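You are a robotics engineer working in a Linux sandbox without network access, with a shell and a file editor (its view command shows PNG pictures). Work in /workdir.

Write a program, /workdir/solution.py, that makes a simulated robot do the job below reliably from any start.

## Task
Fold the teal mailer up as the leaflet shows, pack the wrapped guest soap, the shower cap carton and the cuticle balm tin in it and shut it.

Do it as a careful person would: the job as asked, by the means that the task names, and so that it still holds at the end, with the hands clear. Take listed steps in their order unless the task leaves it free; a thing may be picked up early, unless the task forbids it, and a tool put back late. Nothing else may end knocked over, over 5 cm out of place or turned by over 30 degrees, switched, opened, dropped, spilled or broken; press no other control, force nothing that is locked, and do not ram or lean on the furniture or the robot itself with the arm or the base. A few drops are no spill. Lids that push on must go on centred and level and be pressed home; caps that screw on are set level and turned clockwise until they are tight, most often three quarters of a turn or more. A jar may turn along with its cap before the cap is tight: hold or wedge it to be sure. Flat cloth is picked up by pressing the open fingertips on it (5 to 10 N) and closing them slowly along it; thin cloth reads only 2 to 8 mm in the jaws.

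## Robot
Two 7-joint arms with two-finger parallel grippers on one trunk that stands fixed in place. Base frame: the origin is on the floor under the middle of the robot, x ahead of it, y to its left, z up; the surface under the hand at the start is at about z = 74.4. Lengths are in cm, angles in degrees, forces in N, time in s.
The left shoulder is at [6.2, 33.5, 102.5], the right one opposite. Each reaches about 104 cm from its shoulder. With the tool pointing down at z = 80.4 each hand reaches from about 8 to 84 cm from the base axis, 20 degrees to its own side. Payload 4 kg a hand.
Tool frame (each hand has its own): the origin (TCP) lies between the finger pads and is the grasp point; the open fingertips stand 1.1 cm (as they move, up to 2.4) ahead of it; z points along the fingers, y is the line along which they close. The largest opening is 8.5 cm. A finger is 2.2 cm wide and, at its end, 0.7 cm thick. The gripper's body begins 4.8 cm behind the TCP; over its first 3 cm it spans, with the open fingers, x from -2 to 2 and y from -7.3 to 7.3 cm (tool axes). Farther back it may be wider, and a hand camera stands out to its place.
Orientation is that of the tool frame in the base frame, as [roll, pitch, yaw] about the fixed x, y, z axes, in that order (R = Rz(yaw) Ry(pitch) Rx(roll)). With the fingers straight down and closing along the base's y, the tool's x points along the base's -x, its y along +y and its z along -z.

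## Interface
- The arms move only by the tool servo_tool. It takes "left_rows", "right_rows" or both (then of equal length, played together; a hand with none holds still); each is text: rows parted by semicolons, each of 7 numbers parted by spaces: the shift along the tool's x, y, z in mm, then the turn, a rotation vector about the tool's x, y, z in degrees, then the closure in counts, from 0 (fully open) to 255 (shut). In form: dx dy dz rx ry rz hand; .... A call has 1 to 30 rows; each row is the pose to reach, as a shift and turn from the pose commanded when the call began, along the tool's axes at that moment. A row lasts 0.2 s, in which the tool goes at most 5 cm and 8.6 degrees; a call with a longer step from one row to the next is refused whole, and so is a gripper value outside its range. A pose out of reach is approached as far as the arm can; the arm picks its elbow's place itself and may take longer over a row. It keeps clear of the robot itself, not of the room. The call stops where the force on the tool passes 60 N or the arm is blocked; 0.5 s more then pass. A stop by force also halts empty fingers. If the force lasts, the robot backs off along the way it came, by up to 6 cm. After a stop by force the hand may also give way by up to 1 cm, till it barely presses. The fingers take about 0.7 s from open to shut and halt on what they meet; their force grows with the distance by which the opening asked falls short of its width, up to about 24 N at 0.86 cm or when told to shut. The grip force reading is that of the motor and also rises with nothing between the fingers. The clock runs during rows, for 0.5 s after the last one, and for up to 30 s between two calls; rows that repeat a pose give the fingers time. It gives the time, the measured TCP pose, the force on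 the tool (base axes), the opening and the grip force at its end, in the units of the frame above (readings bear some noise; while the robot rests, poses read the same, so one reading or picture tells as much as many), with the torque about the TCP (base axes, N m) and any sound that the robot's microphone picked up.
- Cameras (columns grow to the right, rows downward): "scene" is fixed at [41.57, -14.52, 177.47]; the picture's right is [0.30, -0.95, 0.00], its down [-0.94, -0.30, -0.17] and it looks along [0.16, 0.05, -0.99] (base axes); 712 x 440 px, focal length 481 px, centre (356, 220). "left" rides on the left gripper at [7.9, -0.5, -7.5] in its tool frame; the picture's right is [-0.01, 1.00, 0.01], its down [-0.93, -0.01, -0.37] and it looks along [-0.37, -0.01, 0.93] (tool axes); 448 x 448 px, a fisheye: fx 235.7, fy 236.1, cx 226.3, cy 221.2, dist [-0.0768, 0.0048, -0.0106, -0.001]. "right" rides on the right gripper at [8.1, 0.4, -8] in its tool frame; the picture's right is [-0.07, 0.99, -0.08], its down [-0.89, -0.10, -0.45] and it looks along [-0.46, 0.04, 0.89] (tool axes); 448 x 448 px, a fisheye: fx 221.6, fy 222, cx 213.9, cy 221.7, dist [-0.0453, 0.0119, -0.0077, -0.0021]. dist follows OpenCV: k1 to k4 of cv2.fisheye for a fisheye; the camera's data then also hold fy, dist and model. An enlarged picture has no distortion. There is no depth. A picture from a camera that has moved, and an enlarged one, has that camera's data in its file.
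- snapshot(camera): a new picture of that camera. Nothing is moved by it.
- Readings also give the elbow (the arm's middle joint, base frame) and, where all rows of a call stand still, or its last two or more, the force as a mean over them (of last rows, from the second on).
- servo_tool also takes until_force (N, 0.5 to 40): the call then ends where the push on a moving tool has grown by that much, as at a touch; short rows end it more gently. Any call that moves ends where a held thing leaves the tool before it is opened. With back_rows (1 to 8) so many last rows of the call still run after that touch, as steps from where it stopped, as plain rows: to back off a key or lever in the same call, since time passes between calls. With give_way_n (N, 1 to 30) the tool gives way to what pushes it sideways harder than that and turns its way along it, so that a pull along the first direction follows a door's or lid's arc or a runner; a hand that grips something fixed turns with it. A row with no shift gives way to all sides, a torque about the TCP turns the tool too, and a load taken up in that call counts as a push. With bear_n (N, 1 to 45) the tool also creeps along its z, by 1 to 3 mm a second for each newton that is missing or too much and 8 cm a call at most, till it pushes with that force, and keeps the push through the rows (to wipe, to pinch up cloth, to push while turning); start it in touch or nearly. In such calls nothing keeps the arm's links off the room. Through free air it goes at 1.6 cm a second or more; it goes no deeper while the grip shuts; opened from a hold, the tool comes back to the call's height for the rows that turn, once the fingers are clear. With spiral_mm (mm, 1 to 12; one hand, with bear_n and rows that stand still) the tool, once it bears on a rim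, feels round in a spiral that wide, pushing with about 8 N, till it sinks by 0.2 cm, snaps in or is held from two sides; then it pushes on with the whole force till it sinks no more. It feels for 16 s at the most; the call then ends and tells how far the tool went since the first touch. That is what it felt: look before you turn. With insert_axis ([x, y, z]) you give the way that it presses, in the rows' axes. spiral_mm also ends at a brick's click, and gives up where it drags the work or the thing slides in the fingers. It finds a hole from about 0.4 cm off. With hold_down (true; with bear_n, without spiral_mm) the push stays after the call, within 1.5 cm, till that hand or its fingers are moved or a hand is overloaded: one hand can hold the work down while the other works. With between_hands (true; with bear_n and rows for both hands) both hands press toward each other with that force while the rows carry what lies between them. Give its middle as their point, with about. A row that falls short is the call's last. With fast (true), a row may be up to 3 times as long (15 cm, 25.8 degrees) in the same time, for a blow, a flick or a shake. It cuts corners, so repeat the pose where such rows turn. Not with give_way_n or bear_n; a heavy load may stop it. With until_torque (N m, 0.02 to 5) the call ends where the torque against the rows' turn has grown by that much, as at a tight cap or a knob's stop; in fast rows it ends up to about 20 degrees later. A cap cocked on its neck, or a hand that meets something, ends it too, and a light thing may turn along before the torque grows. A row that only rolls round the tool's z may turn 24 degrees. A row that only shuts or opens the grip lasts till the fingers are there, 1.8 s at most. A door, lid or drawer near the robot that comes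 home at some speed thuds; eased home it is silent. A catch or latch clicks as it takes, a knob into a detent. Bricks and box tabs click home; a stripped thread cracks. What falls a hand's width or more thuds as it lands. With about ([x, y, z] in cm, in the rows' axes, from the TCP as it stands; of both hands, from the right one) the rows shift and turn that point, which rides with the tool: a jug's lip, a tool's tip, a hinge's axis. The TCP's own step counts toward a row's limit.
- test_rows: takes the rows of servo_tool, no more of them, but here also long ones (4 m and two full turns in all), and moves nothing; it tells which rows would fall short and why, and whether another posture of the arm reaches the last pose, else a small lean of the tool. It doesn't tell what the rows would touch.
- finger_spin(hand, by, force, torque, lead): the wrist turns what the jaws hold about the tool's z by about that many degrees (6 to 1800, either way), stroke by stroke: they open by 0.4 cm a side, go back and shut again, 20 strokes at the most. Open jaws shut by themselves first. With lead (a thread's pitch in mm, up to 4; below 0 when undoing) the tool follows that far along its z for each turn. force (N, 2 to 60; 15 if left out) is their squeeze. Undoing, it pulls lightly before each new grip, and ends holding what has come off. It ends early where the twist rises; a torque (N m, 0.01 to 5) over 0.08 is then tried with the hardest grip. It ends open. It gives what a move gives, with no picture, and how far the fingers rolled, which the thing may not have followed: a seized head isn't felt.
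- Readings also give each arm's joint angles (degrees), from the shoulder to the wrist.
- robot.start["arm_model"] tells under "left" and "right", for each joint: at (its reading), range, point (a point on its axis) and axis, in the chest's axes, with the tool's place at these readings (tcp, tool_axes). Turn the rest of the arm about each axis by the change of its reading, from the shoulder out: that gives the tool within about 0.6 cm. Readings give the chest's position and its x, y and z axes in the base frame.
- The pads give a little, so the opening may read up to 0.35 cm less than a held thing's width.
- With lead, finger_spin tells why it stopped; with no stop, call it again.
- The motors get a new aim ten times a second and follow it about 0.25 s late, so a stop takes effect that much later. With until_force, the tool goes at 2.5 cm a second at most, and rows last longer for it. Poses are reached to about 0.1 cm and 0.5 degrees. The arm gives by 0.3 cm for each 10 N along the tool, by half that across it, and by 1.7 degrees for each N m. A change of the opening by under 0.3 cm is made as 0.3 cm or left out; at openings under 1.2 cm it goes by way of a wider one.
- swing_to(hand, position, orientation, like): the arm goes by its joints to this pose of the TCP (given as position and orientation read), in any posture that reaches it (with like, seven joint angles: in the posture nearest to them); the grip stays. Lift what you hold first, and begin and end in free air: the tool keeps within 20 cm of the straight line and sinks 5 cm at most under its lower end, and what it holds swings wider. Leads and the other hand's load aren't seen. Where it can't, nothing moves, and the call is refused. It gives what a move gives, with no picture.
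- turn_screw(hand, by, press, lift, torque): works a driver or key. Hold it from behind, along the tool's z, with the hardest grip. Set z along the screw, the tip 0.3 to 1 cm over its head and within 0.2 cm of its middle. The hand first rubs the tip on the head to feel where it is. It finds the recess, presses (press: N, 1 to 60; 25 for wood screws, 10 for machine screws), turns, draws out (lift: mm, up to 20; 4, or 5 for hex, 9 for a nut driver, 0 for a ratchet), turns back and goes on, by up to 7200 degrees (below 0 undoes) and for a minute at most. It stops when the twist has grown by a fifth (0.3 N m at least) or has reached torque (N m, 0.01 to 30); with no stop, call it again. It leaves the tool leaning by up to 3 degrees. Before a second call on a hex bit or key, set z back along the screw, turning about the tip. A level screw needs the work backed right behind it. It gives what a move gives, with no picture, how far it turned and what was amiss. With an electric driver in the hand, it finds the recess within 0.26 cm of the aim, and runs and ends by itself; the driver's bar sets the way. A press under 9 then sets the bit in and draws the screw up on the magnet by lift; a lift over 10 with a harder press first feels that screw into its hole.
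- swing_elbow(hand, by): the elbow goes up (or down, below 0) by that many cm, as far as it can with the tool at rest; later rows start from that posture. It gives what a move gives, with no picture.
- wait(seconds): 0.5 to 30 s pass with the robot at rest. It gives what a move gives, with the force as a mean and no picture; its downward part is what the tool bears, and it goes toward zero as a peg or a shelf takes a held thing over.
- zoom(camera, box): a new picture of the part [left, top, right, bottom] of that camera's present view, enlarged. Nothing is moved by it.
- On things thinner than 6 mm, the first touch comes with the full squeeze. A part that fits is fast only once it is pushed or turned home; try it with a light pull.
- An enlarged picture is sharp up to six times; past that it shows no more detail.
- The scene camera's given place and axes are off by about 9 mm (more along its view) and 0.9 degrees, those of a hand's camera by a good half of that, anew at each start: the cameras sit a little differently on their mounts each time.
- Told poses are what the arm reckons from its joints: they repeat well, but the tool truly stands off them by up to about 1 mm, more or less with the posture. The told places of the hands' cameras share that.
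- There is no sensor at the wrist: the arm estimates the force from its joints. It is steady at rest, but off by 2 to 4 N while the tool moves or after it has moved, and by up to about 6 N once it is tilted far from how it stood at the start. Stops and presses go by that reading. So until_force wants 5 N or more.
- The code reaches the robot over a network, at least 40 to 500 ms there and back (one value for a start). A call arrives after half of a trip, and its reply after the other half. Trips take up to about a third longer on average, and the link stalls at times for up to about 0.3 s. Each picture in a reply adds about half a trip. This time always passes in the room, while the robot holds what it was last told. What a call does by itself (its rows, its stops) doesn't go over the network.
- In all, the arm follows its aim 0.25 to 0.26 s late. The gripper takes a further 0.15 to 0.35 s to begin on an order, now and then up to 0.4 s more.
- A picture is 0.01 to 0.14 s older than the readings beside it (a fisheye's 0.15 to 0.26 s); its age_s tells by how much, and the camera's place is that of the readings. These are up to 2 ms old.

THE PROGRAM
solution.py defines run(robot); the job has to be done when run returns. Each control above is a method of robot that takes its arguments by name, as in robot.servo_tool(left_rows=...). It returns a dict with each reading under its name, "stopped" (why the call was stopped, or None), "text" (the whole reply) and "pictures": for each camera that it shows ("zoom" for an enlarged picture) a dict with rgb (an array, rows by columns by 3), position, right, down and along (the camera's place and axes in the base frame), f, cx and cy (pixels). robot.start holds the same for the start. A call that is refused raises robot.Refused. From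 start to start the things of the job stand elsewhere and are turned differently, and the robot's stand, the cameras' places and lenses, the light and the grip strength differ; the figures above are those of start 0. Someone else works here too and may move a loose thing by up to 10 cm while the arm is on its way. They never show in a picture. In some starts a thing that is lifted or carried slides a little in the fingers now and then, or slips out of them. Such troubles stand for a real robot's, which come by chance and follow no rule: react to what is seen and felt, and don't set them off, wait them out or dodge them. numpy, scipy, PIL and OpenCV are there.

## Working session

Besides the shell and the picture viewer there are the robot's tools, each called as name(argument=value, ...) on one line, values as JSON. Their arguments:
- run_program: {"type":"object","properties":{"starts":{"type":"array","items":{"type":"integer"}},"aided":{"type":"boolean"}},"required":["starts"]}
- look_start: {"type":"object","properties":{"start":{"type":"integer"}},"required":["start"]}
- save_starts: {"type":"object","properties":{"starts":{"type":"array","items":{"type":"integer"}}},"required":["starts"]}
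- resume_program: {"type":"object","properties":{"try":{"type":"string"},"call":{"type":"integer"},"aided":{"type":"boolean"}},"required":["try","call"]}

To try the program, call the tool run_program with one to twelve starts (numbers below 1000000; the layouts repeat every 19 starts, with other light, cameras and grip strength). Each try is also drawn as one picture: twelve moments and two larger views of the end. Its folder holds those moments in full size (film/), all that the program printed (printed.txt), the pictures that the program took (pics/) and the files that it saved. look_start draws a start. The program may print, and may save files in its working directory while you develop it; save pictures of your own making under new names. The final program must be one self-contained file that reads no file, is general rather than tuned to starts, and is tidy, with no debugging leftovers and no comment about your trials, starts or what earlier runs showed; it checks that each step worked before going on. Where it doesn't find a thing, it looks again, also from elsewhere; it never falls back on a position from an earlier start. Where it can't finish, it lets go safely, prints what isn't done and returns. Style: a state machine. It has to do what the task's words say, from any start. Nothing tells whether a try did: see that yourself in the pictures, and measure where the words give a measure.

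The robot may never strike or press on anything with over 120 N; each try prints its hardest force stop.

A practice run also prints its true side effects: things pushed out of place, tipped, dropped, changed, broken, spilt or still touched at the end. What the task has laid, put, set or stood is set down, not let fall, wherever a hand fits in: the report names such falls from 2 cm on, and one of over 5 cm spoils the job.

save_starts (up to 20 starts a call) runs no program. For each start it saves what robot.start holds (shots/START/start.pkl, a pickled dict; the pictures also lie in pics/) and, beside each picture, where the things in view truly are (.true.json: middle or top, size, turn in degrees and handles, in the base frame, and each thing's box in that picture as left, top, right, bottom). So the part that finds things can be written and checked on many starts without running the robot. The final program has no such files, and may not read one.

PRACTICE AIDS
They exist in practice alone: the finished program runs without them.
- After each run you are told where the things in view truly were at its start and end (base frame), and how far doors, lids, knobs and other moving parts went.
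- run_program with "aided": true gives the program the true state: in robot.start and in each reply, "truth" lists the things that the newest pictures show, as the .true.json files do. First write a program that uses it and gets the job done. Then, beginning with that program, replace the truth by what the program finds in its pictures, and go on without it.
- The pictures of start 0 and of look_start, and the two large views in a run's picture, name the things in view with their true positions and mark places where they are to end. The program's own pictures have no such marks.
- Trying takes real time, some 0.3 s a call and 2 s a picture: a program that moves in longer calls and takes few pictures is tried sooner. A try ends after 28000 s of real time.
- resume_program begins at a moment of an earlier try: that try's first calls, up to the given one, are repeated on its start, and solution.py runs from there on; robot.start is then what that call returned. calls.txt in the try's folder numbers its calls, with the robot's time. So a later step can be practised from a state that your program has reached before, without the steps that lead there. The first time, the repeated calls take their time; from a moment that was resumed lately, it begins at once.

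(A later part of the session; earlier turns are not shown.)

```bash
cd /workdir && sed -n 112,150p runs/058_start58/log.txt | cut -c1-420; sed -n '305,335p' runs/058_start58/calls.txt | cut -c1-260
```

```text
== pack_item #292 wide 54
fit #298 t=629 r=1087 [46.8 0. 73.7] -90.1 match 0.94 |M[-0.1 -0.1 0.1] 0.1 lbe=90 liw=92 low=90 lwt=88 rbe=90 rfe=90 riw=93 rlw=-1 row=90 rwt=88
  item shower  [71.8 35. ] 82 score 0.16 err [-0.2  0.2] 1
  item cuticle [ 52.6 -43.4] 43 score 0.47 err [ 0.4 -0.2] -82
  item shower  [72.  34.8] 81 score 0.23 err [0. 0.] 0
  item shower  [72. 35.] 82 score 0.25 err [0.  0.2] 1
gripped 9.4 #308 t=648 |l[-34.9 25. 0.4] F[ 0 3 -2] w3.55 |r[29. 0.3 25.7] F[-1 -2 1] w8.48 |M[-0.1 -0.1 0.1] 0 0 lbe=90 low=90 lwt=88 riw=93 rlw=-1 row=90 rwt=88
SETBACK the hand has come away empty #310 t=649 |l[-34.9 25. 3. ] F[-2 2 -2] w3.55[-18 71 -51 50 49 77 78] |r[29. 0.3 25.7] F[-1 -1 1] w8.48[-56 38 -74 95 16 68 52] |M[-0.1 -0.1 0.1] 0 0 lbe=90 low=90 lwt=88 rfe=90 riw=93 rlw=-1 row=90 rwt=88
== check_contents #313 wide 55
fit #317 t=658 r=1116 [46.7 0. 73.7] -89.9 match 0.96 |M[-0.1 -0. 0.1] -0.1 lbe=90 liw=92 low=90 lwt=88 rbe=90 rfe=90 riw=93 rlw=-1 row=90 rwt=88
  item wrapped [46.1 -5.4] -1 score 0.37 err [0.1 0. ] 0
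  item shower  none 0.10
  item cuticle none 0.10
== pack_item #320 wide 54
fit #326 t=673 r=1135 [46.7 0. 73.7] -89.9 match 0.96 |M[-0.1 -0. 0.1] -0.1 liw=92 low=90 lwt=88 rbe=90 rfe=90 riw=93 rlw=-1 row=90 rwt=88
  item shower  none 0.10
  item cuticle [ 52.6 -43.4] 43 score 0.47 err [ 0.4 -0.2] -82
  ! heard: thud
  item shower  [47.4 30.6] 126 score 0.18 err [0.3 0. ] 1
  item cuticle [ 52.6 -43.4] 33 score 0.44 err [ 0.4 -0.2] 88
  item shower  [47.  30.6] 126 score 0.16 err [-0.1  0. ] 1
  item cuticle [ 52.2 -43.4] 42 score 0.45 err [ 0.  -0.2] -83
  item shower  [47.  30.6] 126 score 0.14 err [-0.1  0. ] 1
  item cuticle [ 52.6 -43.4] 32 score 0.46 err [ 0.4 -0.2] 87
  item shower  [47.2 30.6] 126 score 0.23 err [0.1 0. ] 1
  item shower  [47.  30.8] 126 score 0.25 err [-0.1  0.2] 1
gripped 8.1 #360 t=737 |l[-30.7 0.2 0.5] F[ 0 2 -1] w3.55 |r[29. 0.1 25.7] F[-1 -1 -1] w8.48 |M[-0.1 -0. 0.1] -0 0 bw=89 fw=90 low=90 lwt=88 rfe=90 riw=93 rlw=-1 row=90 rwt=88
fit #366 t=743 r=1196 [46.7 0.1 73.7] -90.0 match 0.94 |M[-0. -0. 0.1] 0.0 bw=89 fw=90 lbe=90 liw=92 low=90 lwt=88 riw=93 rlw=-1 row=90 rwt=88
set down #370 t=754 |l[-2.5 -0.6 0.7] F[-1 1 -1] w4.61 |r[29.1 0.2 25.7] F[-1 -1 -1] w8.48 |M[-0. -0. 0.1] 0 0 bw=89 fw=90 lbe=90 liw=92 low=90 lwt=88 rfe=90 riw=93 row=90 rwt=88 wra[ 5.5 -0.7 1.1] -1 sho[-2.5 -0.8 1. ] 0
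pushed #375 t=764 |l[-1.2 -0.6 4.1] F[-2 2 -2] w0.00 |r[29.1 0.2 25.7] F[-1 -2 -1] w8.48 |M[-0. -0. 0.1] 0 0 bw=89 fw=90 lbe=90 liw=92 low=90 lwt=88 rfe=90 riw=93 row=90 rwt=88 wra[ 5.5 -0.7 1.1] -1 sho[-5.9 -0.9 1. ] 2
== check_contents #376 wide 55
fit #382 t=774 r=1226 [46.7 0.1 73.7] -89.9 match 0.95 |M[-0. -0. 0.1] -0.1 lbe=90 liw=92 low=90 lwt=88 rbe=90 rfe=90 riw=93 rlw=-1 row=90 rwt=88
  item wrapped [46.1 -5.3] -1 score 0.36 err [0.1 0.1] 0
  item shower  [45.7  5.9] 2 score 0.33 err [-0.1 -0.1] -0
  item cuticle none 0.10
== pack_item #385 wide 54
fit #391 t=789 r=1239 [46.7 0. 73.7] -89.9 match 0.95 |M[-0.1 -0. 0.1] -0.1 liw=92 low=90 lwt=88 rbe=90 rfe=90 riw=93 rlw=-1 row=90 rwt=88
  item cuticle [ 52.6 -43.4] 43 score 0.47 err [ 0.4 -0.2] -82
  item cuticle [ 52.2 -43.6] -37 score 0.46 err [ 0.  -0.4] 18
305 642.2 s servo_tool
306 644.1 s servo_tool
307 645.4 s servo_tool
308 647.5 s servo_tool
309 649.0 s servo_tool
310 649.4 s zoom
311 652.2 s servo_tool
312 654.7 s servo_tool
313 656.7 s swing_to
314 658.0 s wait
315 658.4 s snapshot
316 659.0 s snapshot
317 659.6 s snapshot
318 662.8 s servo_tool
319 664.2 s wait
320 664.6 s snapshot
321 667.9 s servo_tool
322 671.9 s swing_to
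323 673.3 s wait
324 673.7 s snapshot
325 674.3 s snapshot
326 674.9 s snapshot
327 679.0 s servo_tool
328 680.4 s wait
329 680.9 s snapshot
330 681.5 s snapshot
331 682.0 s snapshot
332 684.0 s servo_tool
333 687.6 s swing_to
334 691.1 s swing_to
335 695.0 s servo_tool
```

```bash
cd /workdir && cat src/60_items.py
```

```text
# ----------------------------------------------------------------- the items

GRIP_HEIGHT, CARRY_HEIGHT, FINGER_THICKNESS = 0.45, 2.6, 1.27
ROW, ROW_END = -0.5, 7.65  # The items lie in a row across the box that ends short of where the wings go.


def hand_for(point):
    return 'left' if point[1] > 0 else 'right'


def reaching(hand, tip, heading, width):
    """Fingers down at that spot, leaning no more than the arm's reach asks for."""
    toward = bearing(SHOULDER[hand] - tip)
    for lean in sorted(range(-30, 46, 3), key=abs):
        pose = Pose(tip, attitude(heading, lean, toward), width)
        if pose.in_reach(hand):
            return pose
    raise Setback('an item lies out of reach')


def choose_grip(hand, item, place, table, obstacles):
    """The heading and opening that keep the fingers clear of other things and the wrist off its stop."""
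    def cost(grip):
        heading, width = grip
        fingers = [place.origin + compass(heading + turn) * (width / 2 + 1.3) for turn in (-90, 90)]
        room = min([norm((finger - middle)[:2]) - radius for finger in fingers for middle, radius in obstacles] + [1.5])
        twist = wrap((heading - bearing(place.origin - SHOULDER[hand])) * OUTWARD[hand] + 25)
        depth = table.local(place.origin + compass(heading) * 10)[0]
        return abs(twist) / 60 + 5 * (not -150 < twist < 125) + 3 * (width > item.width) - 2 * room + max(0, depth - 38)

    if item.length == item.width:
        return min([(heading, item.width) for heading in range(0, 360, 15)], key=cost)
    return min([(place.yaw + 90 * k, item.length if k % 2 else item.width) for k in range(4)], key=cost)


def pick(arms, eyes, item, place, table, obstacles):
    """Looks from close by till the item is where it was last seen, then lifts it. Gives hand and heading."""
    hand, steady, trust = hand_for(place.origin), False, 0
    for attempt in range(7):
        heading, width = choose_grip(hand, item, place, table, obstacles)
        opening = min(width + 2.2, WIDE_OPEN)
        over = place.origin + (Z * 2.5 - compass(heading) * 4 if steady else Z * (9 + attempt) - compass(heading + 50 * attempt) * 6)
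        arms.move(hand, reaching(hand, over, heading, WIDE_OPEN))
        x, y, z = place.origin
        views, points = eyes.look(hand), grid(z, 0.2, (x - 17, x + 17), (y - 17, y + 17))
        expected = np.linalg.norm(points - place.origin, axis=2) < 2.5
        found = find_item(views, item, points, 0.2) or find_item(views, item, points, 0.2, expected, on_table=False)
        dbg_item(item, found)  #D
        was_steady, steady = steady, found is not None
        if found is not None:
            trust = trust + 1 + 2 * was_steady if norm(found.origin - place.origin) < 1.2 else 0
            place = found
            if trust >= 3:
                break
    else:
        raise Setback('the %s is not to be found from close by' % item.name)
    heading = heading if item.length == item.width else wrap(place.yaw, heading, 90)
    grip = reaching(hand, place.origin - Z * ITEM_HEIGHT, heading, opening)
    grip = grip.raised(max(GRIP_HEIGHT, grip.resting(Z).tip[2] - grip.tip[2] + 0.1))
    arms.move(hand, grip.raised(3.5), grip.raised(2.5))
    if arms.move(hand, grip, step=0.5, until_force=9):
        raise Setback('a finger came down on something beside the %s' % item.name)
    arms.move(hand, grip.opened(width + 1), grip.opened(width + 0.2))
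    for short in (0.4, 0.75, 1.1, 1.45):
        arms.move(hand, *[grip.opened(width - short)] * 4)
        if arms.squeeze(hand) > 3.5:
            break
    dbg(JOB, 'gripped %.1f' % arms.squeeze(hand))  #D
    arms.move(hand, arms.aim[hand].raised(CARRY_HEIGHT), step=1, carrying=True)
    check_load(arms, hand)
    return hand, heading


def has_item(arms, hand):
    return arms.width(hand) > 1.5 and arms.squeeze(hand) > 1.5 and arms.aim[hand].width > 1.5


def check_load(arms, hand):
    if not has_item(arms, hand):
        raise Setback('the hand has come away empty')


def set_down(arms, hand, pose):
    """Lowers what the hand holds till it lies, and opens the fingers a little."""
    check_load(arms, hand)
    arms.move(hand, pose, step=0.5, until_force=8, carrying=True)
    arms.move(hand, *[arms.aim[hand].opened(min(arms.width(hand) + 1, WIDE_OPEN))] * 4)


def put_aside(arms, hand, heading, spot):
    pose = reaching(hand, spot, heading, arms.aim[hand].width)
    sag = 3 * norm(pose.axes[2, :2] - arms.aim[hand].axes[2, :2])
    pose = pose.raised(arms.aim[hand].tip[2] - CARRY_HEIGHT - spot[2] + sag)
    arms.move(hand, pose.raised(CARRY_HEIGHT), step=3, carrying=True)
    set_down(arms, hand, pose)
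    arms.move(hand, arms.aim[hand].backed(8))


def bring_beside(arms, hand, box):
    """Carries the item low and wide of the lid to the box's side, and turns it the way it goes in."""
    frame, held = box.mirrored(-OUTWARD[hand]), arms.aim[hand]
    u, v, z = frame.local(held.tip)
    beside = frame.pose((26, 1, z + 3 * norm(held.axes[2, :2])), 225, width=held.width)
    clear = [held.shifted(frame.direction(26 - u, 0, 0))] if u < 26 else []
    arms.move(hand, *clear, beside, step=3, carrying=True)


def in_box(box, u, v, z, width=0.0):
    return box.pose((u, v, z), 270, width=width)


def put_in_box(arms, hand, box, across):
    """Sets the item down near the middle of the box, the only place where the open hand fits in."""
    held = arms.aim[hand]
    goal = in_box(box, across, ROW, held.tip[2] - CARRY_HEIGHT - box.origin[2] + CARD, held.width)
    outside = box.mirrored(-OUTWARD[hand]).pose((17, -2, box.local(goal.tip)[2]), 250, width=held.width)
    check_load(arms, hand)
    arms.move(hand, outside.raised(7.4), goal.raised(7.4), carrying=True)
    if arms.move(hand, goal.raised(1.2), until_force=9, carrying=True):
        raise Setback('the way down into the box is not free')
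    set_down(arms, hand, goal)
    dbg(JOB, 'set down', box)  #D
    arms.move(hand, arms.aim[hand].raised(2.6))


def push_to_end(arms, hand, box, end, across, along, breadth):
    """Shut fingers push an item that lies at that place in the box to one end of the row."""
    behind, far = across - end * (breadth / 2 + FINGER_THICKNESS + 0.5), end * (ROW_END - breadth - FINGER_THICKNESS)
    arms.move(hand, *[in_box(box, behind, along, 3.4)] * 5)
    if not arms.move(hand, in_box(box, behind, along, 0.7), step=0.5, until_force=8):
        arms.move(hand, in_box(box, far, along, 0.7), step=0.6)
    arms.move(hand, in_box(box, across / 2, along, 4), step=1.5)
    dbg(JOB, 'pushed', box)  #D


def leave_box(arms, hand, box):
    pose = arms.aim[hand]
    arms.move(hand, pose.raised(6), pose.raised(12).shifted(box.direction(0, -7, 0)))


def row_in(box, places):
    """For one or two items in the box: the end that each belongs to, its middle, and its breadth along the row."""
    row = {}
    for item, place in places.items():
        (across, along, _), turn = box.local(place.origin), place.yaw - box.yaw
        divide = sum(box.local(other.origin)[0] for other in places.values() if other is not place)
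        breadth = item.width if item.length == item.width else item.length * abs(cos(turn)) + item.width * abs(sin(turn))
        row[item] = (1 if across > divide else -1), across, float(np.clip(along, -2.5, 0)), breadth
    return row


def intrusion(points, table, box):
    """How far points lie within the room that the blank and the hands need for the folding."""
    points, work = np.asarray(points)[..., :2], work_place(table, SIDES_AHEAD)
    stops = [frame.point(0, 4, 0)[:2] for frame in (box, edge_place(table)[0], work_place(table, BACK_AHEAD))]
    track = np.vstack([np.linspace(a, b, 8) for a, b in zip(stops, stops[1:])])
    swept = 28.5 - np.linalg.norm(points[..., None, :] - track, axis=-1).min(-1)
    beside = np.minimum(42 - np.abs(points[..., 1]), 12 - np.abs(points[..., 0] - work.origin[0] + 2))
    return np.maximum(np.maximum(swept, beside), 0)


def spot_aside(views, table, box, place, others):
    """The nearest bare place on the table that is out of the way, or None."""
    hand, points = hand_for(place.origin), grid(table.origin[2], 1.0)

    def distance(point):
        return np.linalg.norm((points - point)[..., :2], axis=2)

    bare = (seen_as(views, 'table', points) + seen_as(views, 'teal', points) > 0.5) | (distance(place.origin) < 5.5)
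    room = np.min([distance_inside(closed(np.uint8(bare)))] + [distance(other) - 4 for other in others], axis=0)
    depth = table.local(points)[..., 0]
    cost = distance(place.origin) + 5 * np.maximum(8 - room, 0) + 8 * intrusion(points - Y * 1.5 * OUTWARD[hand], table, box)
    cost[(room < 4) | (depth < 8) | (depth > 32) | (np.abs(distance(SHOULDER[hand]) - 48) > 18)
         | (np.abs(points[..., 1] * OUTWARD[hand] - 35) > 20)] = np.inf
    return points.reshape(-1, 3)[cost.argmin()] if np.isfinite(cost.min()) else None
```

```bash
cd /workdir && cat src/90_job.py
```

```text
# --------------------------------------------------------- the state machine

BACK_AHEAD, SIDES_AHEAD, PACK_AHEAD, LID_AHEAD = 45, 51, 47, 57


class Job:
    """Each state does one step, checks it and returns the next state. After a setback the step is tried again."""

    MOST_STEPS, MOST_SETBACKS = 90, {'make_room': 9, 'pack_item': 12}

    def __init__(self, robot):
        self.robot, self.arms, self.eyes = robot, Arms(robot), Eyes(robot)
        self.table = self.box = self.holder = None
        self.shape, self.sides_locked, self.pack_across = {}, 0, 0
        self.packed, self.doubted, self.shifted, self.pushed = {}, set(), Counter(), Counter()

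    def run(self):
        state, setbacks = self.survey, Counter()
        for _ in range(self.MOST_STEPS):
            dbg_state(self, state.__name__)  #D
            try:
                state = state()
            except (Setback, self.robot.Refused) as setback:
                print('%s: %s' % (state.__name__, setback))
                dbg(self, 'SETBACK %s' % setback, pic=True, joints=True)  #D
                setbacks[state.__name__] += 1
                self.back_off(self.free_hands())
                if setbacks[state.__name__] == self.MOST_SETBACKS.get(state.__name__, 4):
                    break
                if state == self.pack_item:
                    state = self.check_contents
            if state is None:
                print('The mailer is folded, packed and shut.')
                return
        self.back_off(HANDS)
        print('Not done: %s.' % ', '.join(self.left_to_do()))

    def left_to_do(self):
        return ['folding the mailer up'] * (self.sides_locked < 2) \
            + ['packing the ' + item.name for item in ITEMS if item not in self.packed] + ['shutting the mailer']

    # What the states share

    def free_hands(self):
        return [hand for hand in HANDS if hand != self.holder or not (self.arms.holds(hand) or hand in self.arms.preload)]

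    def back_off(self, hands):
        """These hands set down or let go what they have, draw back along their fingers and park."""
        arms = self.arms
        for hand in hands:
            arms.preload.pop(hand, None)
            with suppress(Setback, self.robot.Refused):
                pose = arms.aim[hand]
                if has_item(arms, hand):
                    set_down(arms, hand, pose.raised(self.eyes.height + GRIP_HEIGHT - pose.tip[2]))
            with suppress(Setback, self.robot.Refused):
                pose = arms.aim[hand].opened(2.5) if arms.holds(hand) else arms.aim[hand]
                if pose.tip[2] < self.eyes.height + 20:
                    arms.move(hand, *[pose] * 4, pose.backed(6).raised(1), pose.backed(6).raised(8))
        with suppress(Setback, self.robot.Refused):
            arms.park(*hands)

    def observe(self, *creases):
        self.arms.park(*self.free_hands())
        return self.locate(self.eyes.look('scene', *self.free_hands()), *creases)

    def locate(self, views, *creases):
        """Brings the mailer's place and these creases' angles up to date. Held, it can only slip sideways."""
        for crease in creases:
            self.shape[crease] = likeliest_angle(views, self.box, self.shape, crease, range(0, 121, 10))
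        box, shape = fit_mailer(views, self.box, self.shape, creases)
        if match(views, box, shape) < 0.65 or not is_at(box, self.box, 1, 3):
            found = search_mailer(views, self.box, self.shape, 14, 40, creases=creases)
            box, shape = max((box, shape), fit_mailer(views, *found, creases), key=lambda fit: match(views, *fit))
        dbg_fit(self, views, box, shape, creases)  #D
        if match(views, box, shape) < 0.3:
            raise Setback('the mailer is not to be made out')
        if self.holder and self.arms.holds(self.holder):
            box = Frame(self.box.point(np.clip(self.box.local(box.origin)[0], -1.5, 1.5), 0, 0), self.box.yaw)
        self.box, self.shape = box, shape
        return views

    def find_items(self, views, items):
        """Where these items lie on the table. While one is in doubt, the hands look from other places."""
        points, places = grid(self.eyes.height + ITEM_HEIGHT, 0.4), {}
        likelihood = np.where(self.table.local(points)[..., 0] < 45, 1, 0.7)
        for ahead, across in ((None, None), (50, 42), (38, 24), (56, 20)):
            if ahead:
                self.arms.together({hand: [Pose((ahead, across * OUTWARD[hand], SURFACE + 28), attitude(0), WIDE_OPEN)]
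                                    for hand in HANDS})
                views = self.eyes.look('scene', *HANDS)
                self.arms.park(*HANDS)
            for item in items:
                found = find_item(views, item, points, 0.4, likelihood)
                dbg_item(item, found)  #D
                if found and (item not in places or found.score > places[item].score):
                    places[item] = found
            if all(item in places and places[item].score > PLAIN and item not in self.doubted for item in items):
                break
        return {item: places[item] for item in items if item in places}

    def fetch(self, item, places):
        """Lifts an item off the table. Its place stays in doubt if that fails."""
        self.doubted.add(item)
        others = {other: place for other, place in places.items() if other != item}
        grip = pick(self.arms, self.eyes, item, places[item], self.table, footprints(others))
        self.doubted.remove(item)
        return grip

    def take_over(self, hand):
        """This hand takes the front wall, and the one that held it lets go."""
        take_wall(self.arms, self.box, hand, self.shape['front'])
        self.holder = hand
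        if self.arms.holds(OTHER[hand]):
            leave_wall(self.arms, OTHER[hand])
            self.arms.park(OTHER[hand])

    def working_hand(self):
        """The hand that is free for the folding, once the holder is sure to have the mailer."""
        if self.holder in self.free_hands():
            self.observe('front')
            self.take_over(self.holder)
            self.offer_side(OTHER[self.holder])
        return OTHER[self.holder]

    def drag(self, ahead, wall, across=0):
        """The holder draws the mailer to a work place and sets the front wall to that angle."""
        self.box, self.shape['front'] = work_place(self.table, ahead, across), wall
        grip = wall_grip(self.box, self.holder, wall)
        self.arms.move(self.holder, grip.raised(0.15), grip, step=2.5)
        self.check_hold()

    def offer_side(self, hand):
        """Draws the mailer away from the hand that is to work on its side, so that its elbow stays in."""
        self.drag(SIDES_AHEAD, 90, -8 * OUTWARD[hand])

    def stand_at(self, ahead, across, shift, turn):
        """Leaves the open box standing free at a work place, to within that shift and turn."""
        for _ in range(3):
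            if self.holder and self.arms.holds(self.holder):
                self.drag(ahead, OPEN_BOX['front'], across)
                leave_wall(self.arms, self.holder)
            self.holder = None
            views = self.observe()
            if is_at(self.box, work_place(self.table, ahead, across), shift, turn):
                return views
            self.take_over('left' if wrap(self.box.yaw + 90) < self.box.origin[1] + across else 'right')
        raise Setback('the box does not stay in its place')

    def contents(self):
        """The items that a look into the open box shows, with their places."""
        self.arms.move('right', self.box.pose((0, -9, 11), 90, width=WIDE_OPEN))
        views, (x, y, z) = self.eyes.look('right'), self.box.point(0, 0, CARD + ITEM_HEIGHT)
        points = grid(z, 0.2, (x - 12, x + 12), (y - 14, y + 14))
        within = np.all(np.abs(self.box.local(points))[..., :2] < (8, 4.5), axis=2)
        places = {item: find_item(views, item, points, 0.2, within, on_table=False) for item in ITEMS}
        [dbg_item(item, find_item(views, item, points, 0.2, within, False)) for item in ITEMS]  #D
        return {item: place for item, place in places.items() if place}

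    def lid_slope(self):
        return self.shape['back'] + self.shape.get('lid', 0) - 90

    def check_hold(self):
        if not self.arms.holds(self.holder):
            raise Setback('the front wall has slipped out of the fingers')

    # The states

    def survey(self):
        """Finds the blank and the table, feels the table's height and calibrates the cameras on the blank."""
        arms, eyes = self.arms, self.eyes
        arms.park(*HANDS)
        views = eyes.look('scene', *HANDS)
        box, _ = search_mailer(views, Frame((54, 0, SURFACE), 0), {}, 36, 180, free_height=True)
        x, y = np.clip(box.point(0, 6, 0)[:2], (44, -18), (54, 18)) if match(views, box, {}) > 0.25 else (50, 0)
        for heading, across in ((-90, 21), (45, 15)):
            arms.together({hand: [Pose((x, y + across * OUTWARD[hand], SURFACE + 27), attitude(heading * OUTWARD[hand]))]
                           for hand in HANDS})
            views += eyes.look(*HANDS)
        arms.empty = {hand: arms.width(hand) for hand in HANDS}
        box, _ = search_mailer(views, Frame((54, 0, SURFACE), 0), {}, 36, 180, free_height=True)
        box, _ = fit_mailer(views, box, {}, free_height=True, mounts=eyes.mounts, widths=(2, 0.8, 0.3))
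        log('seen T', box.origin, match(views, box, {}), arms.empty)  #D
        if match(views, box, {}) < 0.7:
            raise Setback('the flat mailer is not in sight')
        table = find_table(views, box.origin[2])
        spot = min((box.point(u, v, CARD) for u, v in PRESS_SPOTS if abs(u) < 8), key=lambda p: norm(p - table.point(17, y, 0)))
        hand = hand_for(spot)
        arms.park(OTHER[hand])
        touch = Pose(spot, attitude(0))
        arms.move(hand, touch.raised(2.5))
        if not arms.move(hand, touch.raised(-2.5), step=0.2, until_force=7):
            raise Setback('the fingers did not meet the table')
        arms.move(hand, arms.aim[hand].raised(0.6))
        arms.settle({hand: arms.aim[hand].raised(-0.6)}, 8)
        eyes.height = arms.measured(hand).tip[2] - CARD
        arms.move(hand, *arms.letting_go(hand, 8))
        self.box, _ = fit_mailer(views, Frame((*box.origin[:2], eyes.height), box.yaw), {},
                                 mounts=eyes.mounts, widths=(2, 0.8, 0.3, 0.15))
        self.table = find_table(views, eyes.height)
        log('T %.2f' % eyes.height, self.table.origin, self.table.yaw, eyes.mounts)  #D
        dbg_fit(self, views, self.box, {}, ())  #D
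        return self.make_room

    def make_room(self):
        """Puts aside one item that lies where the folding needs room, or that crowds another."""
        views = self.observe()
        places = self.find_items(views, ITEMS)
        for item, place in sorted(places.items(), key=lambda entry: -abs(entry[1].origin[1])):
            others = [there.origin for there in places.values() if there is not place]
            crowded = any(norm(other - place.origin) < 8 for other in others)
            depth = intrusion(place.origin, self.table, self.box)
            if self.shifted[item] == 3 or not (crowded or depth > 0.5):
                continue
            spot = spot_aside(views, self.table, self.box, place, others)
            log('aside', item.name, spot)  #D
            if spot is None or norm((spot - place.origin)[:2]) < 2:
                continue
            if not self.shifted[item] or intrusion(spot, self.table, self.box) < depth - 3:
                self.shifted[item] += 1
                put_aside(self.arms, *self.fetch(item, places), spot)
                return self.make_room
        return self.slide_to_edge

    def slide_to_edge(self):
        self.observe()
        goal, _ = edge_place(self.table)
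        if is_at(self.box, goal, 1.5, 6):
            return self.raise_front_wall
        slide(self.arms, self.table, self.box, goal)
        self.arms.park(*HANDS)
        self.box, _ = search_mailer(self.eyes.look('scene', *HANDS), goal, self.shape, 30, 180)
        return self.slide_to_edge

    def raise_front_wall(self):
        lift_front_wall(self.arms, self.box, edge_place(self.table)[1])
        self.shape['front'] = 68
        return self.raise_back_wall

    def raise_back_wall(self):
        if len(self.free_hands()) == 2:
            self.observe('front', *self.shape.keys() & {'back'})
            if self.shape['front'] < LOWEST_WALL and self.shape.get('back', 0) < 15:
                return self.slide_to_edge
            self.take_over(edge_place(self.table)[1])
        self.drag(BACK_AHEAD, 70)
        self.shape['back'] = 55
        crease_back_wall(self.arms, self.box, self.holder)
        self.check_hold()
        self.drag(SIDES_AHEAD, 85)
        self.observe('back')
        if self.shape['back'] < 30:
            raise Setback('the back wall has not stayed up')
        self.take_over(OTHER[self.holder])
        return self.turn_ears_in

    def turn_ears_in(self):
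        hand = self.working_hand()
        self.offer_side(hand)
        fold_ears(self.arms, self.box, hand, self.shape['back'])
        self.check_hold()
        ears = on_side(hand, front_ear=88, back_ear=88)
        self.shape.update(ears)
        views = self.observe('back')
        if any(likeliest_angle(views, self.box, self.shape, ear, (0, 30, 60, 88)) < 60 for ear in ears):
            raise Setback('an ear has not stayed in')
        if self.holder + ' back ear' in self.shape:
            return self.bend_side_up
        self.take_over(hand)
        return self.turn_ears_in

    def bend_side_up(self):
        hand, first = self.working_hand(), not self.sides_locked
        self.arms.park(hand, posture=ELBOW_UP)
        crease_side(self.arms, self.box, hand, 70 if first else 85)
        self.offer_side(hand)
        self.shape[hand + ' outer'] = 40
        self.observe(hand + ' outer', *[self.holder + ' outer', 'back'] * first)
        if self.shape[hand + ' outer'] < 22:
            raise Setback('the side has not stayed up')
        if not first:
            return self.roll_side_in
        self.take_over(hand)
        return self.stand_walls_up

    def stand_walls_up(self):
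        hand = self.working_hand()
        self.offer_side(self.holder)
        self.arms.park(hand, posture=ELBOW_UP)
        brace_walls(self.arms, self.box, hand, self.shape['back'])
        if likeliest_angle(self.eyes.look('scene', *HANDS), self.box, {**self.shape, 'back': 90}, 'back', (20, 45, 90)) < 90:
            raise Setback('the back wall has not come upright')
        leave_wall(self.arms, self.holder)
        self.holder, self.shape['back'] = hand, 90
        return self.roll_side_in

    def roll_side_in(self):
        hand = self.working_hand()
        curled = hand + ' top' in self.shape
        if curled:
            self.observe('front', 'back')
            if not self.sides_locked and min(self.shape['front'], self.shape['back']) < 80:
                return self.end_bracing
        self.shape.update(on_side(hand, **SPRUNG))
        roll_side(self.arms, self.box, hand, curled)
        if not lock_side(self.arms, self.box, hand):
            raise Setback("the inner wall's tabs have not clicked home")
        self.shape.update(on_side(hand, **ROLLED))
        self.sides_locked += 1
        if self.sides_locked == 1:
            return self.end_bracing
        self.shape = dict(OPEN_BOX)
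        self.arms.park(hand)
        return self.check_contents

    def end_bracing(self):
        """The free hand takes the front wall, for the second side or to brace the walls anew."""
        self.observe()
        bracer = self.holder
        self.take_over(OTHER[bracer])
        leave_brace(self.arms, self.box, bracer)
        if self.sides_locked:
            self.offer_side(bracer)
            return self.bend_side_up
        self.observe('back')
        return self.stand_walls_up

    def check_contents(self):
        """Looks what the box holds, and clears its middle of an item that has not come to lie at an end."""
        self.stand_at(PACK_AHEAD, self.pack_across, 3, 6)
        self.packed.update(row_in(self.box, self.contents()))
        if len(self.packed) == len(ITEMS):
            return self.turn_wings_in
        for item, (end, across, along, breadth) in self.packed.items():
            if end * across + breadth / 2 < ROW_END - 0.8 and self.pushed[item] < 2:
                self.pushed[item] += 1
                self.arms.move('right', in_box(self.box, 0, -9, 12), in_box(self.box, across / 2, along, 9))
                push_to_end(self.arms, 'right', self.box, end, across, along, breadth)
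                leave_box(self.arms, 'right', self.box)
                return self.check_contents
        return self.pack_item

    def pack_item(self):
        """The first two items go to the ends of the row, the last one between them."""
        missing = [item for item in ITEMS if item not in self.packed]
        places = self.find_items(self.observe(), missing)
        if not places:
            raise Setback('the %s is nowhere to be seen' % missing[0].name)
        item = next(iter(places))
        u, v, _ = self.box.local(places[item].origin)
        away = float(np.clip(self.box.origin[1] + math.copysign(27, u) - u, -15, 15))
        if abs(u) < 24 and abs(v) < 17 and abs(away - self.pack_across) > 3:  # The box leaves the hand no room.
            self.pack_across = away
            return self.check_contents
        hand, _ = self.fetch(item, places)
        bring_beside(self.arms, hand, self.box)
        breadth = self.arms.width(hand)
        if breadth > item.width + 1 and self.shifted[item] < 4:  # Held by its ends: it is set down and taken anew.
            self.shifted[item] += 1
            self.back_off([hand])
            return self.pack_item
        self.locate(self.eyes.look('scene', *HANDS))
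        if not is_at(self.box, work_place(self.table, PACK_AHEAD, self.pack_across), 5, 12):
            raise Setback('the box has been moved')
        edges = {end: across - end * size / 2 for end, across, _, size in self.packed.values()}
        free_end, leeway = next((end for end in (1, -1) if end not in edges), 0), 4.35 - breadth / 2
        across = free_end * leeway if free_end else float(np.clip((edges[1] + edges[-1]) / 2, -leeway, leeway))
        put_in_box(self.arms, hand, self.box, across)
        if free_end:
            push_to_end(self.arms, hand, self.box, free_end, across, ROW, breadth)
        leave_box(self.arms, hand, self.box)
        self.pack_across = 0
        return self.check_contents

    def turn_wings_in(self):
        views = self.stand_at(LID_AHEAD, 0, 1.5, 4)
        wings = {hand: likeliest_angle(views, self.box, self.shape, hand + ' wing', range(0, 101, 25)) for hand in HANDS}
        fold_wings(self.arms, self.box, self.lid_slope(), wings)
        self.holder = 'left'
        self.shape.update({'lid': 135 - self.shape['back'], 'left wing': 92, 'right wing': 92})
        leave_wing(self.arms, self.box, 'right')
        return self.bend_tuck_flap

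    def bend_tuck_flap(self):
        self.arms.park('right', posture=ELBOW_UP)
        take_tuck(self.arms, self.box, 'right', self.lid_slope(), self.shape.get('tuck', 0))
        if 'left' not in self.arms.preload:
            leave_wing(self.arms, self.box, 'left')
            self.arms.park('left', posture=ELBOW_UP)
            press_rim(self.arms, self.box, 'left')
        self.shape['tuck'] = 44
        crease_tuck(self.arms, self.box, 'right')
        return self.shut_lid

    def shut_lid(self):
        arms = self.arms
        arms.park(*self.free_hands(), posture=ELBOW_UP)
        if not self.holder:
            press_rim(arms, self.box, 'left')
        self.holder = None
        tuck_in(arms, self.box, 'right')
        arms.move('left', *arms.letting_go('left'), arms.aim['left'].shifted(self.box.direction(-10, 0, 8)))
        arms.park(*HANDS, posture=ELBOW_UP)
        arms.together({hand: from_the_side(self.box, hand, (24, 3, 6)) for hand in HANDS})
        views = self.eyes.look('scene', *HANDS)
        arms.park(*HANDS, posture=ELBOW_UP)
        self.shape = dict(SHUT_BOX)
        self.locate(views, 'lid', 'tuck')
        if self.lid_slope() < 82:
            raise Setback('the lid has not stayed shut')
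        return None


def footprints(places):
    """Circles that cover these items."""
    return [(place.point(end * (item.length - item.width) / 2, 0, 0), item.width * 0.62)
            for item, place in places.items() for end in (-1, 1)]


def run(robot):
    robot = dbg_begin(robot)  #D
    job = Job(robot)
    globals()['JOB'] = job  #D
    job.run()
```

```bash
cd /workdir && cat src/10_core.py; ls runs/058_start58 runs/058_start58/pics | head -30
```

```text
import math
import re
import sys  #D
from collections import Counter, namedtuple
from contextlib import suppress

import cv2
import numpy as np
from scipy.ndimage import map_coordinates
from scipy.optimize import least_squares
from scipy.spatial.transform import Rotation

# ------------------------------------------------------------------ geometry

X, Y, Z = np.eye(3)
HANDS = ('left', 'right')
OTHER = {'left': 'right', 'right': 'left'}
OUTWARD = {'left': 1, 'right': -1}
FINGER_WIDTH, WIDE_OPEN, HAND_LENGTH = 2.2, 8.5, 33.4
SHOULDER = {hand: np.array([6.2, 33.5 * OUTWARD[hand], 102.5]) for hand in HANDS}
WRIST_REACH = (27.5, 70.0)
SURFACE, PLATE_AHEAD = 74.4, 16.0


class Setback(Exception):
    """A step did not have the effect that it should have had."""


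def vec(*values):
    return np.array(values, float)


def norm(v):
    return float(np.linalg.norm(v))


def unit(v):
    return np.asarray(v, float) / norm(v)


def sin(degrees):
    return math.sin(math.radians(degrees))


def cos(degrees):
    return math.cos(math.radians(degrees))


def compass(degrees):
    return vec(cos(degrees), sin(degrees), 0)


def bearing(v):
    return math.degrees(math.atan2(v[1], v[0]))


def wrap(degrees, middle=0.0, period=360.0):
    return (degrees - middle + period / 2) % period - period / 2 + middle


def rotation(rotvec):
    return cv2.Rodrigues(np.radians(np.asarray(rotvec, float)))[0]


def rotvec_of(matrix):
    return Rotation.from_matrix(matrix).as_rotvec(degrees=True)


def attitude(heading, lean=0.0, toward=0.0):
    """Fingers down with the camera at `heading`, then the wrist leant over `toward` a bearing."""
    x = compass(heading)
    return rotation(compass(toward + 90) * lean) @ np.column_stack([x, np.cross(-Z, x), -Z])


def tip_ahead(width):
    """How far the fingertips stand ahead of the TCP at this opening."""
    return math.sqrt(5.75 ** 2 - (width / 2 - 0.57) ** 2) - 3.3


class Pose:
    """A hand: the point midway between its fingertips, its axes and its opening."""

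    def __init__(self, tip, axes, width=0.0):
        self.tip, self.axes, self.width = np.asarray(tip, float), axes, width

    @property
    def tcp(self):
        return self.tip - self.axes[:, 2] * tip_ahead(self.width)

    def shifted(self, by):
        return Pose(self.tip + by, self.axes, self.width)

    def raised(self, by):
        return self.shifted(Z * by)

    def backed(self, by):
        return self.shifted(-self.axes[:, 2] * by)

    def opened(self, width):
        return Pose(self.tip, self.axes, width)

    def with_tcp_kept(self, width):
        return Pose(self.tcp + self.axes[:, 2] * tip_ahead(width), self.axes, width)

    def turned(self, rotvec, about):
        turn = rotation(rotvec)
        return Pose(about + turn @ (self.tip - about), turn @ self.axes, self.width)

    def resting(self, normal):
        """Moved along `normal` till the fingertips just touch the plane through the tip."""
        x, y, _ = np.abs(normal @ self.axes)
        return self.shifted(normal * (x * FINGER_WIDTH / 2 + y * (self.width / 2 + 0.5)))

    def in_reach(self, hand):
        return WRIST_REACH[0] < norm(self.backed(HAND_LENGTH).tip - SHOULDER[hand]) < WRIST_REACH[1]

    def tilt_and_heading(self, hand):
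        """The heading is counted the way round that the hand's last joint can go."""
        up = -self.axes[:, 2]
        tilt = compass(bearing(up) + 90) * math.degrees(math.acos(np.clip(up[2], -1, 1)))
        return tilt, wrap(bearing(rotation(-tilt) @ self.axes[:, 0]), -45 * OUTWARD[hand])


def between(hand, a, b, part):
    (tilt_a, heading_a), (tilt_b, heading_b) = a.tilt_and_heading(hand), b.tilt_and_heading(hand)
    axes = rotation(tilt_a + (tilt_b - tilt_a) * part) @ attitude(heading_a + (heading_b - heading_a) * part)
    return Pose(a.tip + (b.tip - a.tip) * part, axes, a.width + (b.width - a.width) * part)


class Frame:
    """A level frame on the table. With side -1 it is mirrored, so one motion serves either side."""

    def __init__(self, origin, yaw, side=1):
        self.origin, self.yaw, self.side = np.asarray(origin, float), yaw, side
        self.axes = rotation(Z * yaw) * vec(side, 1, 1)

    def mirrored(self, side):
        return Frame(self.origin, self.yaw, side)

    def point(self, *local):
        return self.origin + self.axes @ vec(*local)

    def direction(self, *local):
        return self.axes @ vec(*local)

    def local(self, point):
        return (np.asarray(point, float) - self.origin) @ self.axes

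    def pose(self, tip, heading, lean=0.0, toward=0.0, width=0.0):
        heading, toward = (bearing(self.axes @ compass(a)) for a in (heading, toward))
        return Pose(self.point(*tip), attitude(heading, lean, toward), width)


# ---------------------------------------------------------------------- arms

ELBOW_UP = [-17, 18, -7, 95, -20, 72, 88]
ELBOW_OUT = [-57, 38, -77, 93, 17, 71, 51]
ELBOW_WIDE = [-70, 55, -98, 93, 33, 78, 32]


class Arms:
    """Moves the two hands along lists of poses and keeps their latest readings."""

    ROWS_PER_CALL = 30
    COMPLIANCE = vec(0.04, 0.04, 0.055)

    def __init__(self, robot):
        self.robot, self.reading = robot, robot.start
        self.aim = {hand: self.measured(hand) for hand in HANDS}
        self.preload, self.clicks, self.rest = {}, 0, ELBOW_OUT
        self.empty = dict.fromkeys(HANDS, 0.0)

    def measured(self, hand):
        axes = Rotation.from_euler('xyz', self.reading[hand + '_orientation'], degrees=True).as_matrix()
        width = self.width(hand)
        return Pose(self.reading[hand + '_position'] + axes[:, 2] * tip_ahead(width), axes, width)

    def width(self, hand):
        return float(np.clip(self.reading[hand + '_gripper_width'], 0, WIDE_OPEN))

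    def force(self, hand):
        return vec(*self.reading[hand + '_ft_force'])

    def squeeze(self, hand):
        return self.reading[hand + '_grip_force']

    def move(self, hand, *poses, **options):
        return self.together({hand: list(poses)}, **options)

    def together(self, paths, step=4.5, turn=8.0, carrying=False, **options):
        """Plays the paths in step. Tells whether an asked-for touch ended them."""
        rows = self._rows(paths, step, turn)
        while any(rows.values()):
            sent = {hand: poses[:self.ROWS_PER_CALL] for hand, poses in rows.items()}
            wanted = {**self.aim, **{hand: poses[-1] for hand, poses in sent.items()}}
            self.reading = self.robot.servo_tool(
                **{hand + '_rows': self._text(hand, poses) for hand, poses in sent.items()}, **options)
            dbg_reply(self.reading)  #D
            text, stopped = self.reading['text'], self.reading['stopped']
            self.clicks += ' '.join(re.findall(r'heard:.*', text)).count('click')
            for hand, pose in wanted.items():
                fell_short = stopped or hand + ' hand out of reach' in text
                self.aim[hand] = self.measured(hand).with_tcp_kept(pose.width) if fell_short else pose
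            if not stopped:
                if any(norm(self.aim[hand].tip - pose.tip) > 1.5 for hand, pose in wanted.items()):
                    raise Setback('a pose is out of reach')
                rows = {hand: poses[self.ROWS_PER_CALL:] for hand, poses in rows.items()}
            elif 'left the tool' in stopped:
                if carrying:
                    raise Setback('what the hand held has slipped out')
                row = re.search(r'row (\d+)', stopped)
                rest = {hand: poses[min(int(row.group(1)) if row else 1, len(sent[hand])) - 1:]
                        for hand, poses in rows.items()}
                rows = self._rows({hand: rest.get(hand, [wanted[hand]]) for hand in HANDS}, step, turn)
            elif 'until_force' in options:
                return True
            else:
                if 'something outside' in stopped:
                    self.rest = ELBOW_UP
                raise Setback('an arm was stopped: %s' % stopped)
        return False

    def _rows(self, paths, step, turn):
        rows = {hand: [self.aim[hand]] for hand in paths}
        for index in range(max(map(len, paths.values()), default=0)):
            legs = {hand: (rows[hand][-1], path[min(index, len(path) - 1)]) for hand, path in paths.items()}
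            count = 1
            for hand, (a, b) in legs.items():
                probes = [between(hand, a, b, part) for part in np.linspace(0, 1, 5)]
                for p, q in zip(probes, probes[1:]):
                    need = max(norm(q.tcp - p.tcp) / step, norm(rotvec_of(p.axes.T @ q.axes)) / turn)
                    count = max(count, math.ceil(4 * need))
            for hand, (a, b) in legs.items():
                rows[hand] += [between(hand, a, b, (k + 1) / count) for k in range(count)]
        return {hand: poses[1:] for hand, poses in rows.items()}

    def _text(self, hand, poses):
        start = self.aim[hand]
        return ';'.join('%.2f %.2f %.2f %.3f %.3f %.3f %d' % (
            *(pose.tcp - start.tcp) @ start.axes * 10, *rotvec_of(start.axes.T @ pose.axes),
            round(255 * (1 - pose.width / WIDE_OPEN))) for pose in poses)

    def joints(self, hand):
        return vec(*self.reading[hand + '_joint angles'])

    def holds(self, hand):
        return self.aim[hand].width == 0 and self.width(hand) > self.empty[hand] + 0.07

    def park(self, *hands, posture=None):
        """Takes hands aside, facing the work, and resets their arms, as elbows and wrists wander with use."""
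        posture, poses, paths = posture or self.rest, {}, {}
        for hand in hands:
            side, width = OUTWARD[hand], self.aim[hand].width
            poses[hand] = Pose((47, 29 * side, SURFACE + 25), attitude(-70 * side, 22, 90 * side), width)
            tilt, heading = self.aim[hand].tilt_and_heading(hand)
            heading += np.clip(0.5 * side * (self.joints(hand)[6] - posture[6]), -95, 95)
            heading = np.clip(heading, -45 * side - 170, -45 * side + 170)
            paths[hand] = [Pose(poses[hand].tip, rotation(tilt * 0.3) @ attitude(heading), width)]
        with suppress(Setback):
            self.together({hand: path for hand, path in paths.items() if norm(self.aim[hand].tip - path[0].tip) > 1})
        for hand, pose in poses.items():
            if np.abs(self.joints(hand) - posture).max() < 8 and norm(self.aim[hand].tip - pose.tip) < 1:
                continue
            orientation = Rotation.from_matrix(pose.axes).as_euler('xyz', degrees=True)
            try:
                self.reading = self.robot.swing_to(hand=hand, position=pose.tcp.tolist(),
                                                   orientation=orientation.tolist(), like=posture)
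                dbg_reply(self.reading)  #D
                self.aim[hand] = self.measured(hand).opened(pose.width)
            except self.robot.Refused:
                log('swing refused', sys.exc_info()[1])  #D
                self.move(hand, pose)

    def press(self, paths, force):
        """Sets the fingertips down at the end of each path and keeps them pushing straight down."""
        self.together({hand: path[:-1] + [path[-1].raised(h) for h in (2, 0.7, 0.5)] for hand, path in paths.items()})
        self.settle({hand: path[-1] for hand, path in paths.items()}, force)

    def settle(self, spots, force):
        """From just above its spot, each hand bears down with that force and without a sideways push."""
        unloaded = {hand: self.force(hand) for hand in spots}
        self.together({hand: [spot.raised(-0.035 * force)] for hand, spot in spots.items()}, step=0.5)
        for _ in range(6):
            excess = {hand: self.force(hand) - unloaded[hand] - Z * force for hand in spots}
            if all(abs(e[2]) < 0.25 * force and norm(e[:2]) < 0.1 * force + 1 for e in excess.values()):
                break
            self.together({hand: [self.aim[hand].shifted(np.clip(e * self.COMPLIANCE, -0.8, 0.8))]
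                           for hand, e in excess.items()}, step=0.5)
        for hand, spot in spots.items():
            if (self.force(hand) - unloaded[hand])[2] < 0.4 * force:
                raise Setback('the fingertips found nothing to press on')
            self.preload[hand] = self.aim[hand].tip - self.measured(hand).tip

    def letting_go(self, hand, lift=2.0):
        """The poses by which a pressing hand leaves its place without dragging it."""
        pose = self.aim[hand].shifted(-self.preload.pop(hand, 0))
        return [pose.raised(0.1), pose.raised(0.5), pose.raised(lift)]
runs/058_start58:
calls.txt
film
film.png
log.txt
pics
printed.txt
solution.py
states.pkl

runs/058_start58/pics:
000_left.json
000_left.png
000_right.json
000_right.png
000_scene.json
000_scene.png
007_scene.json
007_scene.png
008_left.json
008_left.png
009_right.json
009_right.png
013_left.json
013_left.png
014_right.json
014_right.png
018_left.json
018_left.png
019_right.json
```

```bash
cd /workdir && cat dev/P; ls runs/058_start58/pics | grep -E '^3(0[0-9]|1[0-9]|2[0-9]|3[0-1]).*png'; dev/P 058_start58 '^3(10|15|16|30)_' ; grep -n 'Item\b\|Item(' -A4 src/30_vision.py | head -30; grep -h 'gripped' runs/05[578]*/log.txt | sed -E 's/#.*t=[0-9]+//; s/\[[^]]*\]//g' | cut -c1-50 | awk '{print $2,$5,$8}' | sort -n | tr '\n' ';' | cut -c1-3000
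```

```text
#!/usr/bin/env python3
"""P run pattern [slice] : montage"""
import sys,glob,cv2,re,os,numpy as np
run=sorted(glob.glob('/workdir/runs/'+sys.argv[1]) or glob.glob('/workdir/runs/'+sys.argv[1]+'*'))[-1]
f=[x for x in sorted(glob.glob(run+'/pics/*.png')) if re.search(sys.argv[2],x.split('/')[-1])]
if len(sys.argv)>3: f=eval('f['+sys.argv[3]+']')
a=[cv2.imread(x) for x in f]; H=int(os.environ.get('H',360))
a=[cv2.resize(x,(x.shape[1]*H//x.shape[0],H),interpolation=cv2.INTER_AREA) for x in a]
for x,n in zip(a,f): cv2.putText(x,n.split('/')[-1],(3,15),0,.5,(0,0,255),1)
rows=[[]]
for x in a:
    if sum(y.shape[1] for y in rows[-1])+x.shape[1]>1440: rows.append([])
    rows[-1].append(x)
rows=[np.hstack(r) for r in rows]; W=max(r.shape[1] for r in rows)
cv2.imwrite('/workdir/dev/v.png',np.vstack([np.pad(r,((0,0),(0,W-r.shape[1]),(0,0))) for r in rows]))
300_right.png
308_scene.png
309_left.png
310_right.png
324_scene.png
325_left.png
326_right.png
329_right.png
199:Item = namedtuple('Item', 'name length width mark tint')
200-ITEM_HEIGHT = 1.7
201:ITEMS = (Item('wrapped guest soap', 6.6, 4.2, (2.5, 4.2), violet),
202:         Item('shower cap carton', 6.0, 3.6, (6.0, 3.6), mint),
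203:         Item('cuticle balm tin', 4.0, 4.0, (3.2, 3.2), pink))
204-FAINT, PLAIN = 0.1, 0.15
205-
206-
207-class Sighting(Frame):
3.6 w3.71 w0.00;4.0 row=90 ;4.3  ;4.3 rlw=-1 ;4.3 w0.00 w3.85;6.1 w0.00 w3.57;6.2  ;6.4  ;6.5  ;6.7 w3.56 w8.50;7.3  ;7.4  ;7.5  ;7.5  ;7.8 w3.56 w4.84;7.9 w3.56 w5.02;8.1  ;8.1 w5.20 w3.56;9.1 w0.00 w3.56;9.1 w5.18 w3.56;9.2 w3.55 w0.00;9.3  ;9.3  ;9.4  ;9.4  ;9.6  ;9.6 w3.56 w8.50;9.6 w8.50 w3.55;9.7  ;9.7  ;10.3 w3.53 w5.00;10.4  ;10.4  ;10.5 w0.00 w3.56;10.5 w4.74 w3.55;10.6 w3.56 w4.99;10.8  ;11.0 w8.50 w3.57;11.1  ;11.1  ;11.1 w5.00 w3.57;11.3  ;11.3 w8.50 w3.55;11.4  ;11.7  ;11.7 w4.95 w3.51;11.8  ;12.6 w0.00 w3.53;12.7  ;13.0  ;13.1 w0.00 w3.51;13.2  ;13.8  ;13.9 w0.00 w3.53;14.1  ;14.2 row=90 ;14.3 w0.00 w3.53;14.3 w3.56 w5.20;14.3 w8.50 w3.91;14.4 w0.00 w3.51;14.4 w3.66 w5.74;14.5  ;14.6  ;14.7  ;14.8 w0.00 w6.33;14.9  ;14.9 w0.00 w3.52;15.2  ;15.4  ;15.5 w8.50 w4.17;15.7  ;15.8  ;16.1  ;16.3  ;16.3 w3.52 w5.47;16.7 w5.41 w3.67;16.8 w0.00 w3.84;16.8 w3.53 w0.00;16.8 w4.51 w3.84;16.9  ;16.9 w3.81 w3.67;16.9 w5.00 w4.33;17.0 w0.00 w4.03;17.2 w0.00 w3.99;17.2 w0.00 w4.03;17.3  ;17.3  ;17.3 w0.00 w4.21;17.3 w4.35 w0.00;17.3 w4.56 w3.84;17.4  ;17.6  ;17.6  ;17.7  ;17.7  ;17.7 row=90 ;17.7 w0.00 w4.00;17.7 w4.09 w8.50;17.8  ;17.8  ;17.9  ;17.9  ;17.9  ;17.9 w3.74 w0.00;18.0  ;18.0  ;18.2  ;18.3 w0.00 w3.99;18.3 w3.97 w0.00;18.4 w3.53 w5.48;18.5  ;18.5  ;18.7  ;18.7  ;18.7 w4.08 w0.00;18.8  ;18.8 row=90 ;18.9 w4.38 w0.00;19.2  ;19.2  ;19.2  ;19.2 w0.00 w3.73;19.3  ;19.3  ;19.3  ;19.5  ;19.7  ;19.7  ;19.8  ;19.8  ;19.8 w3.79 w4.56;19.8 w4.21 w4.89;19.8 w4.39 w4.59;19.8 w8.50 w4.23;19.9  ;19.9  ;19.9  ;19.9  ;19.9 w0.00 w3.72;19.9 w3.77 w4.47;19.9 w3.93 w0.00;20.1  ;20.1  ;20.1 w0.00 w3.89;20.2  ;20.3  ;20.3 row=90 ;20.3 w0.00 w3.99;20.4  ;20.4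 w0.00 w4.09;20.5 row=90 ;20.5 w4.21 w4.97;20.6  ;20.6 w4.95 w4.20;20.7 w0.00 w4.07;20.9  ;21.0 w0.00 w3.91;21.4  ;21.6  ;22.0  ;22.2  ;22.4  ;22.7 w8.50 w4.48;22.9  ;22.9 w0.00 w4.17;22.9 w8.50 w4.48;23.1  ;23.2  ;23.3 w0.00 w4.17;23.6  ;23.7  ;25.3 w4.74 w4.48;25.5  ;28.8  ;34.9  ;35.5 w0.00 w4.48;39.5 w0.00 w4.47;39.9  ;
```

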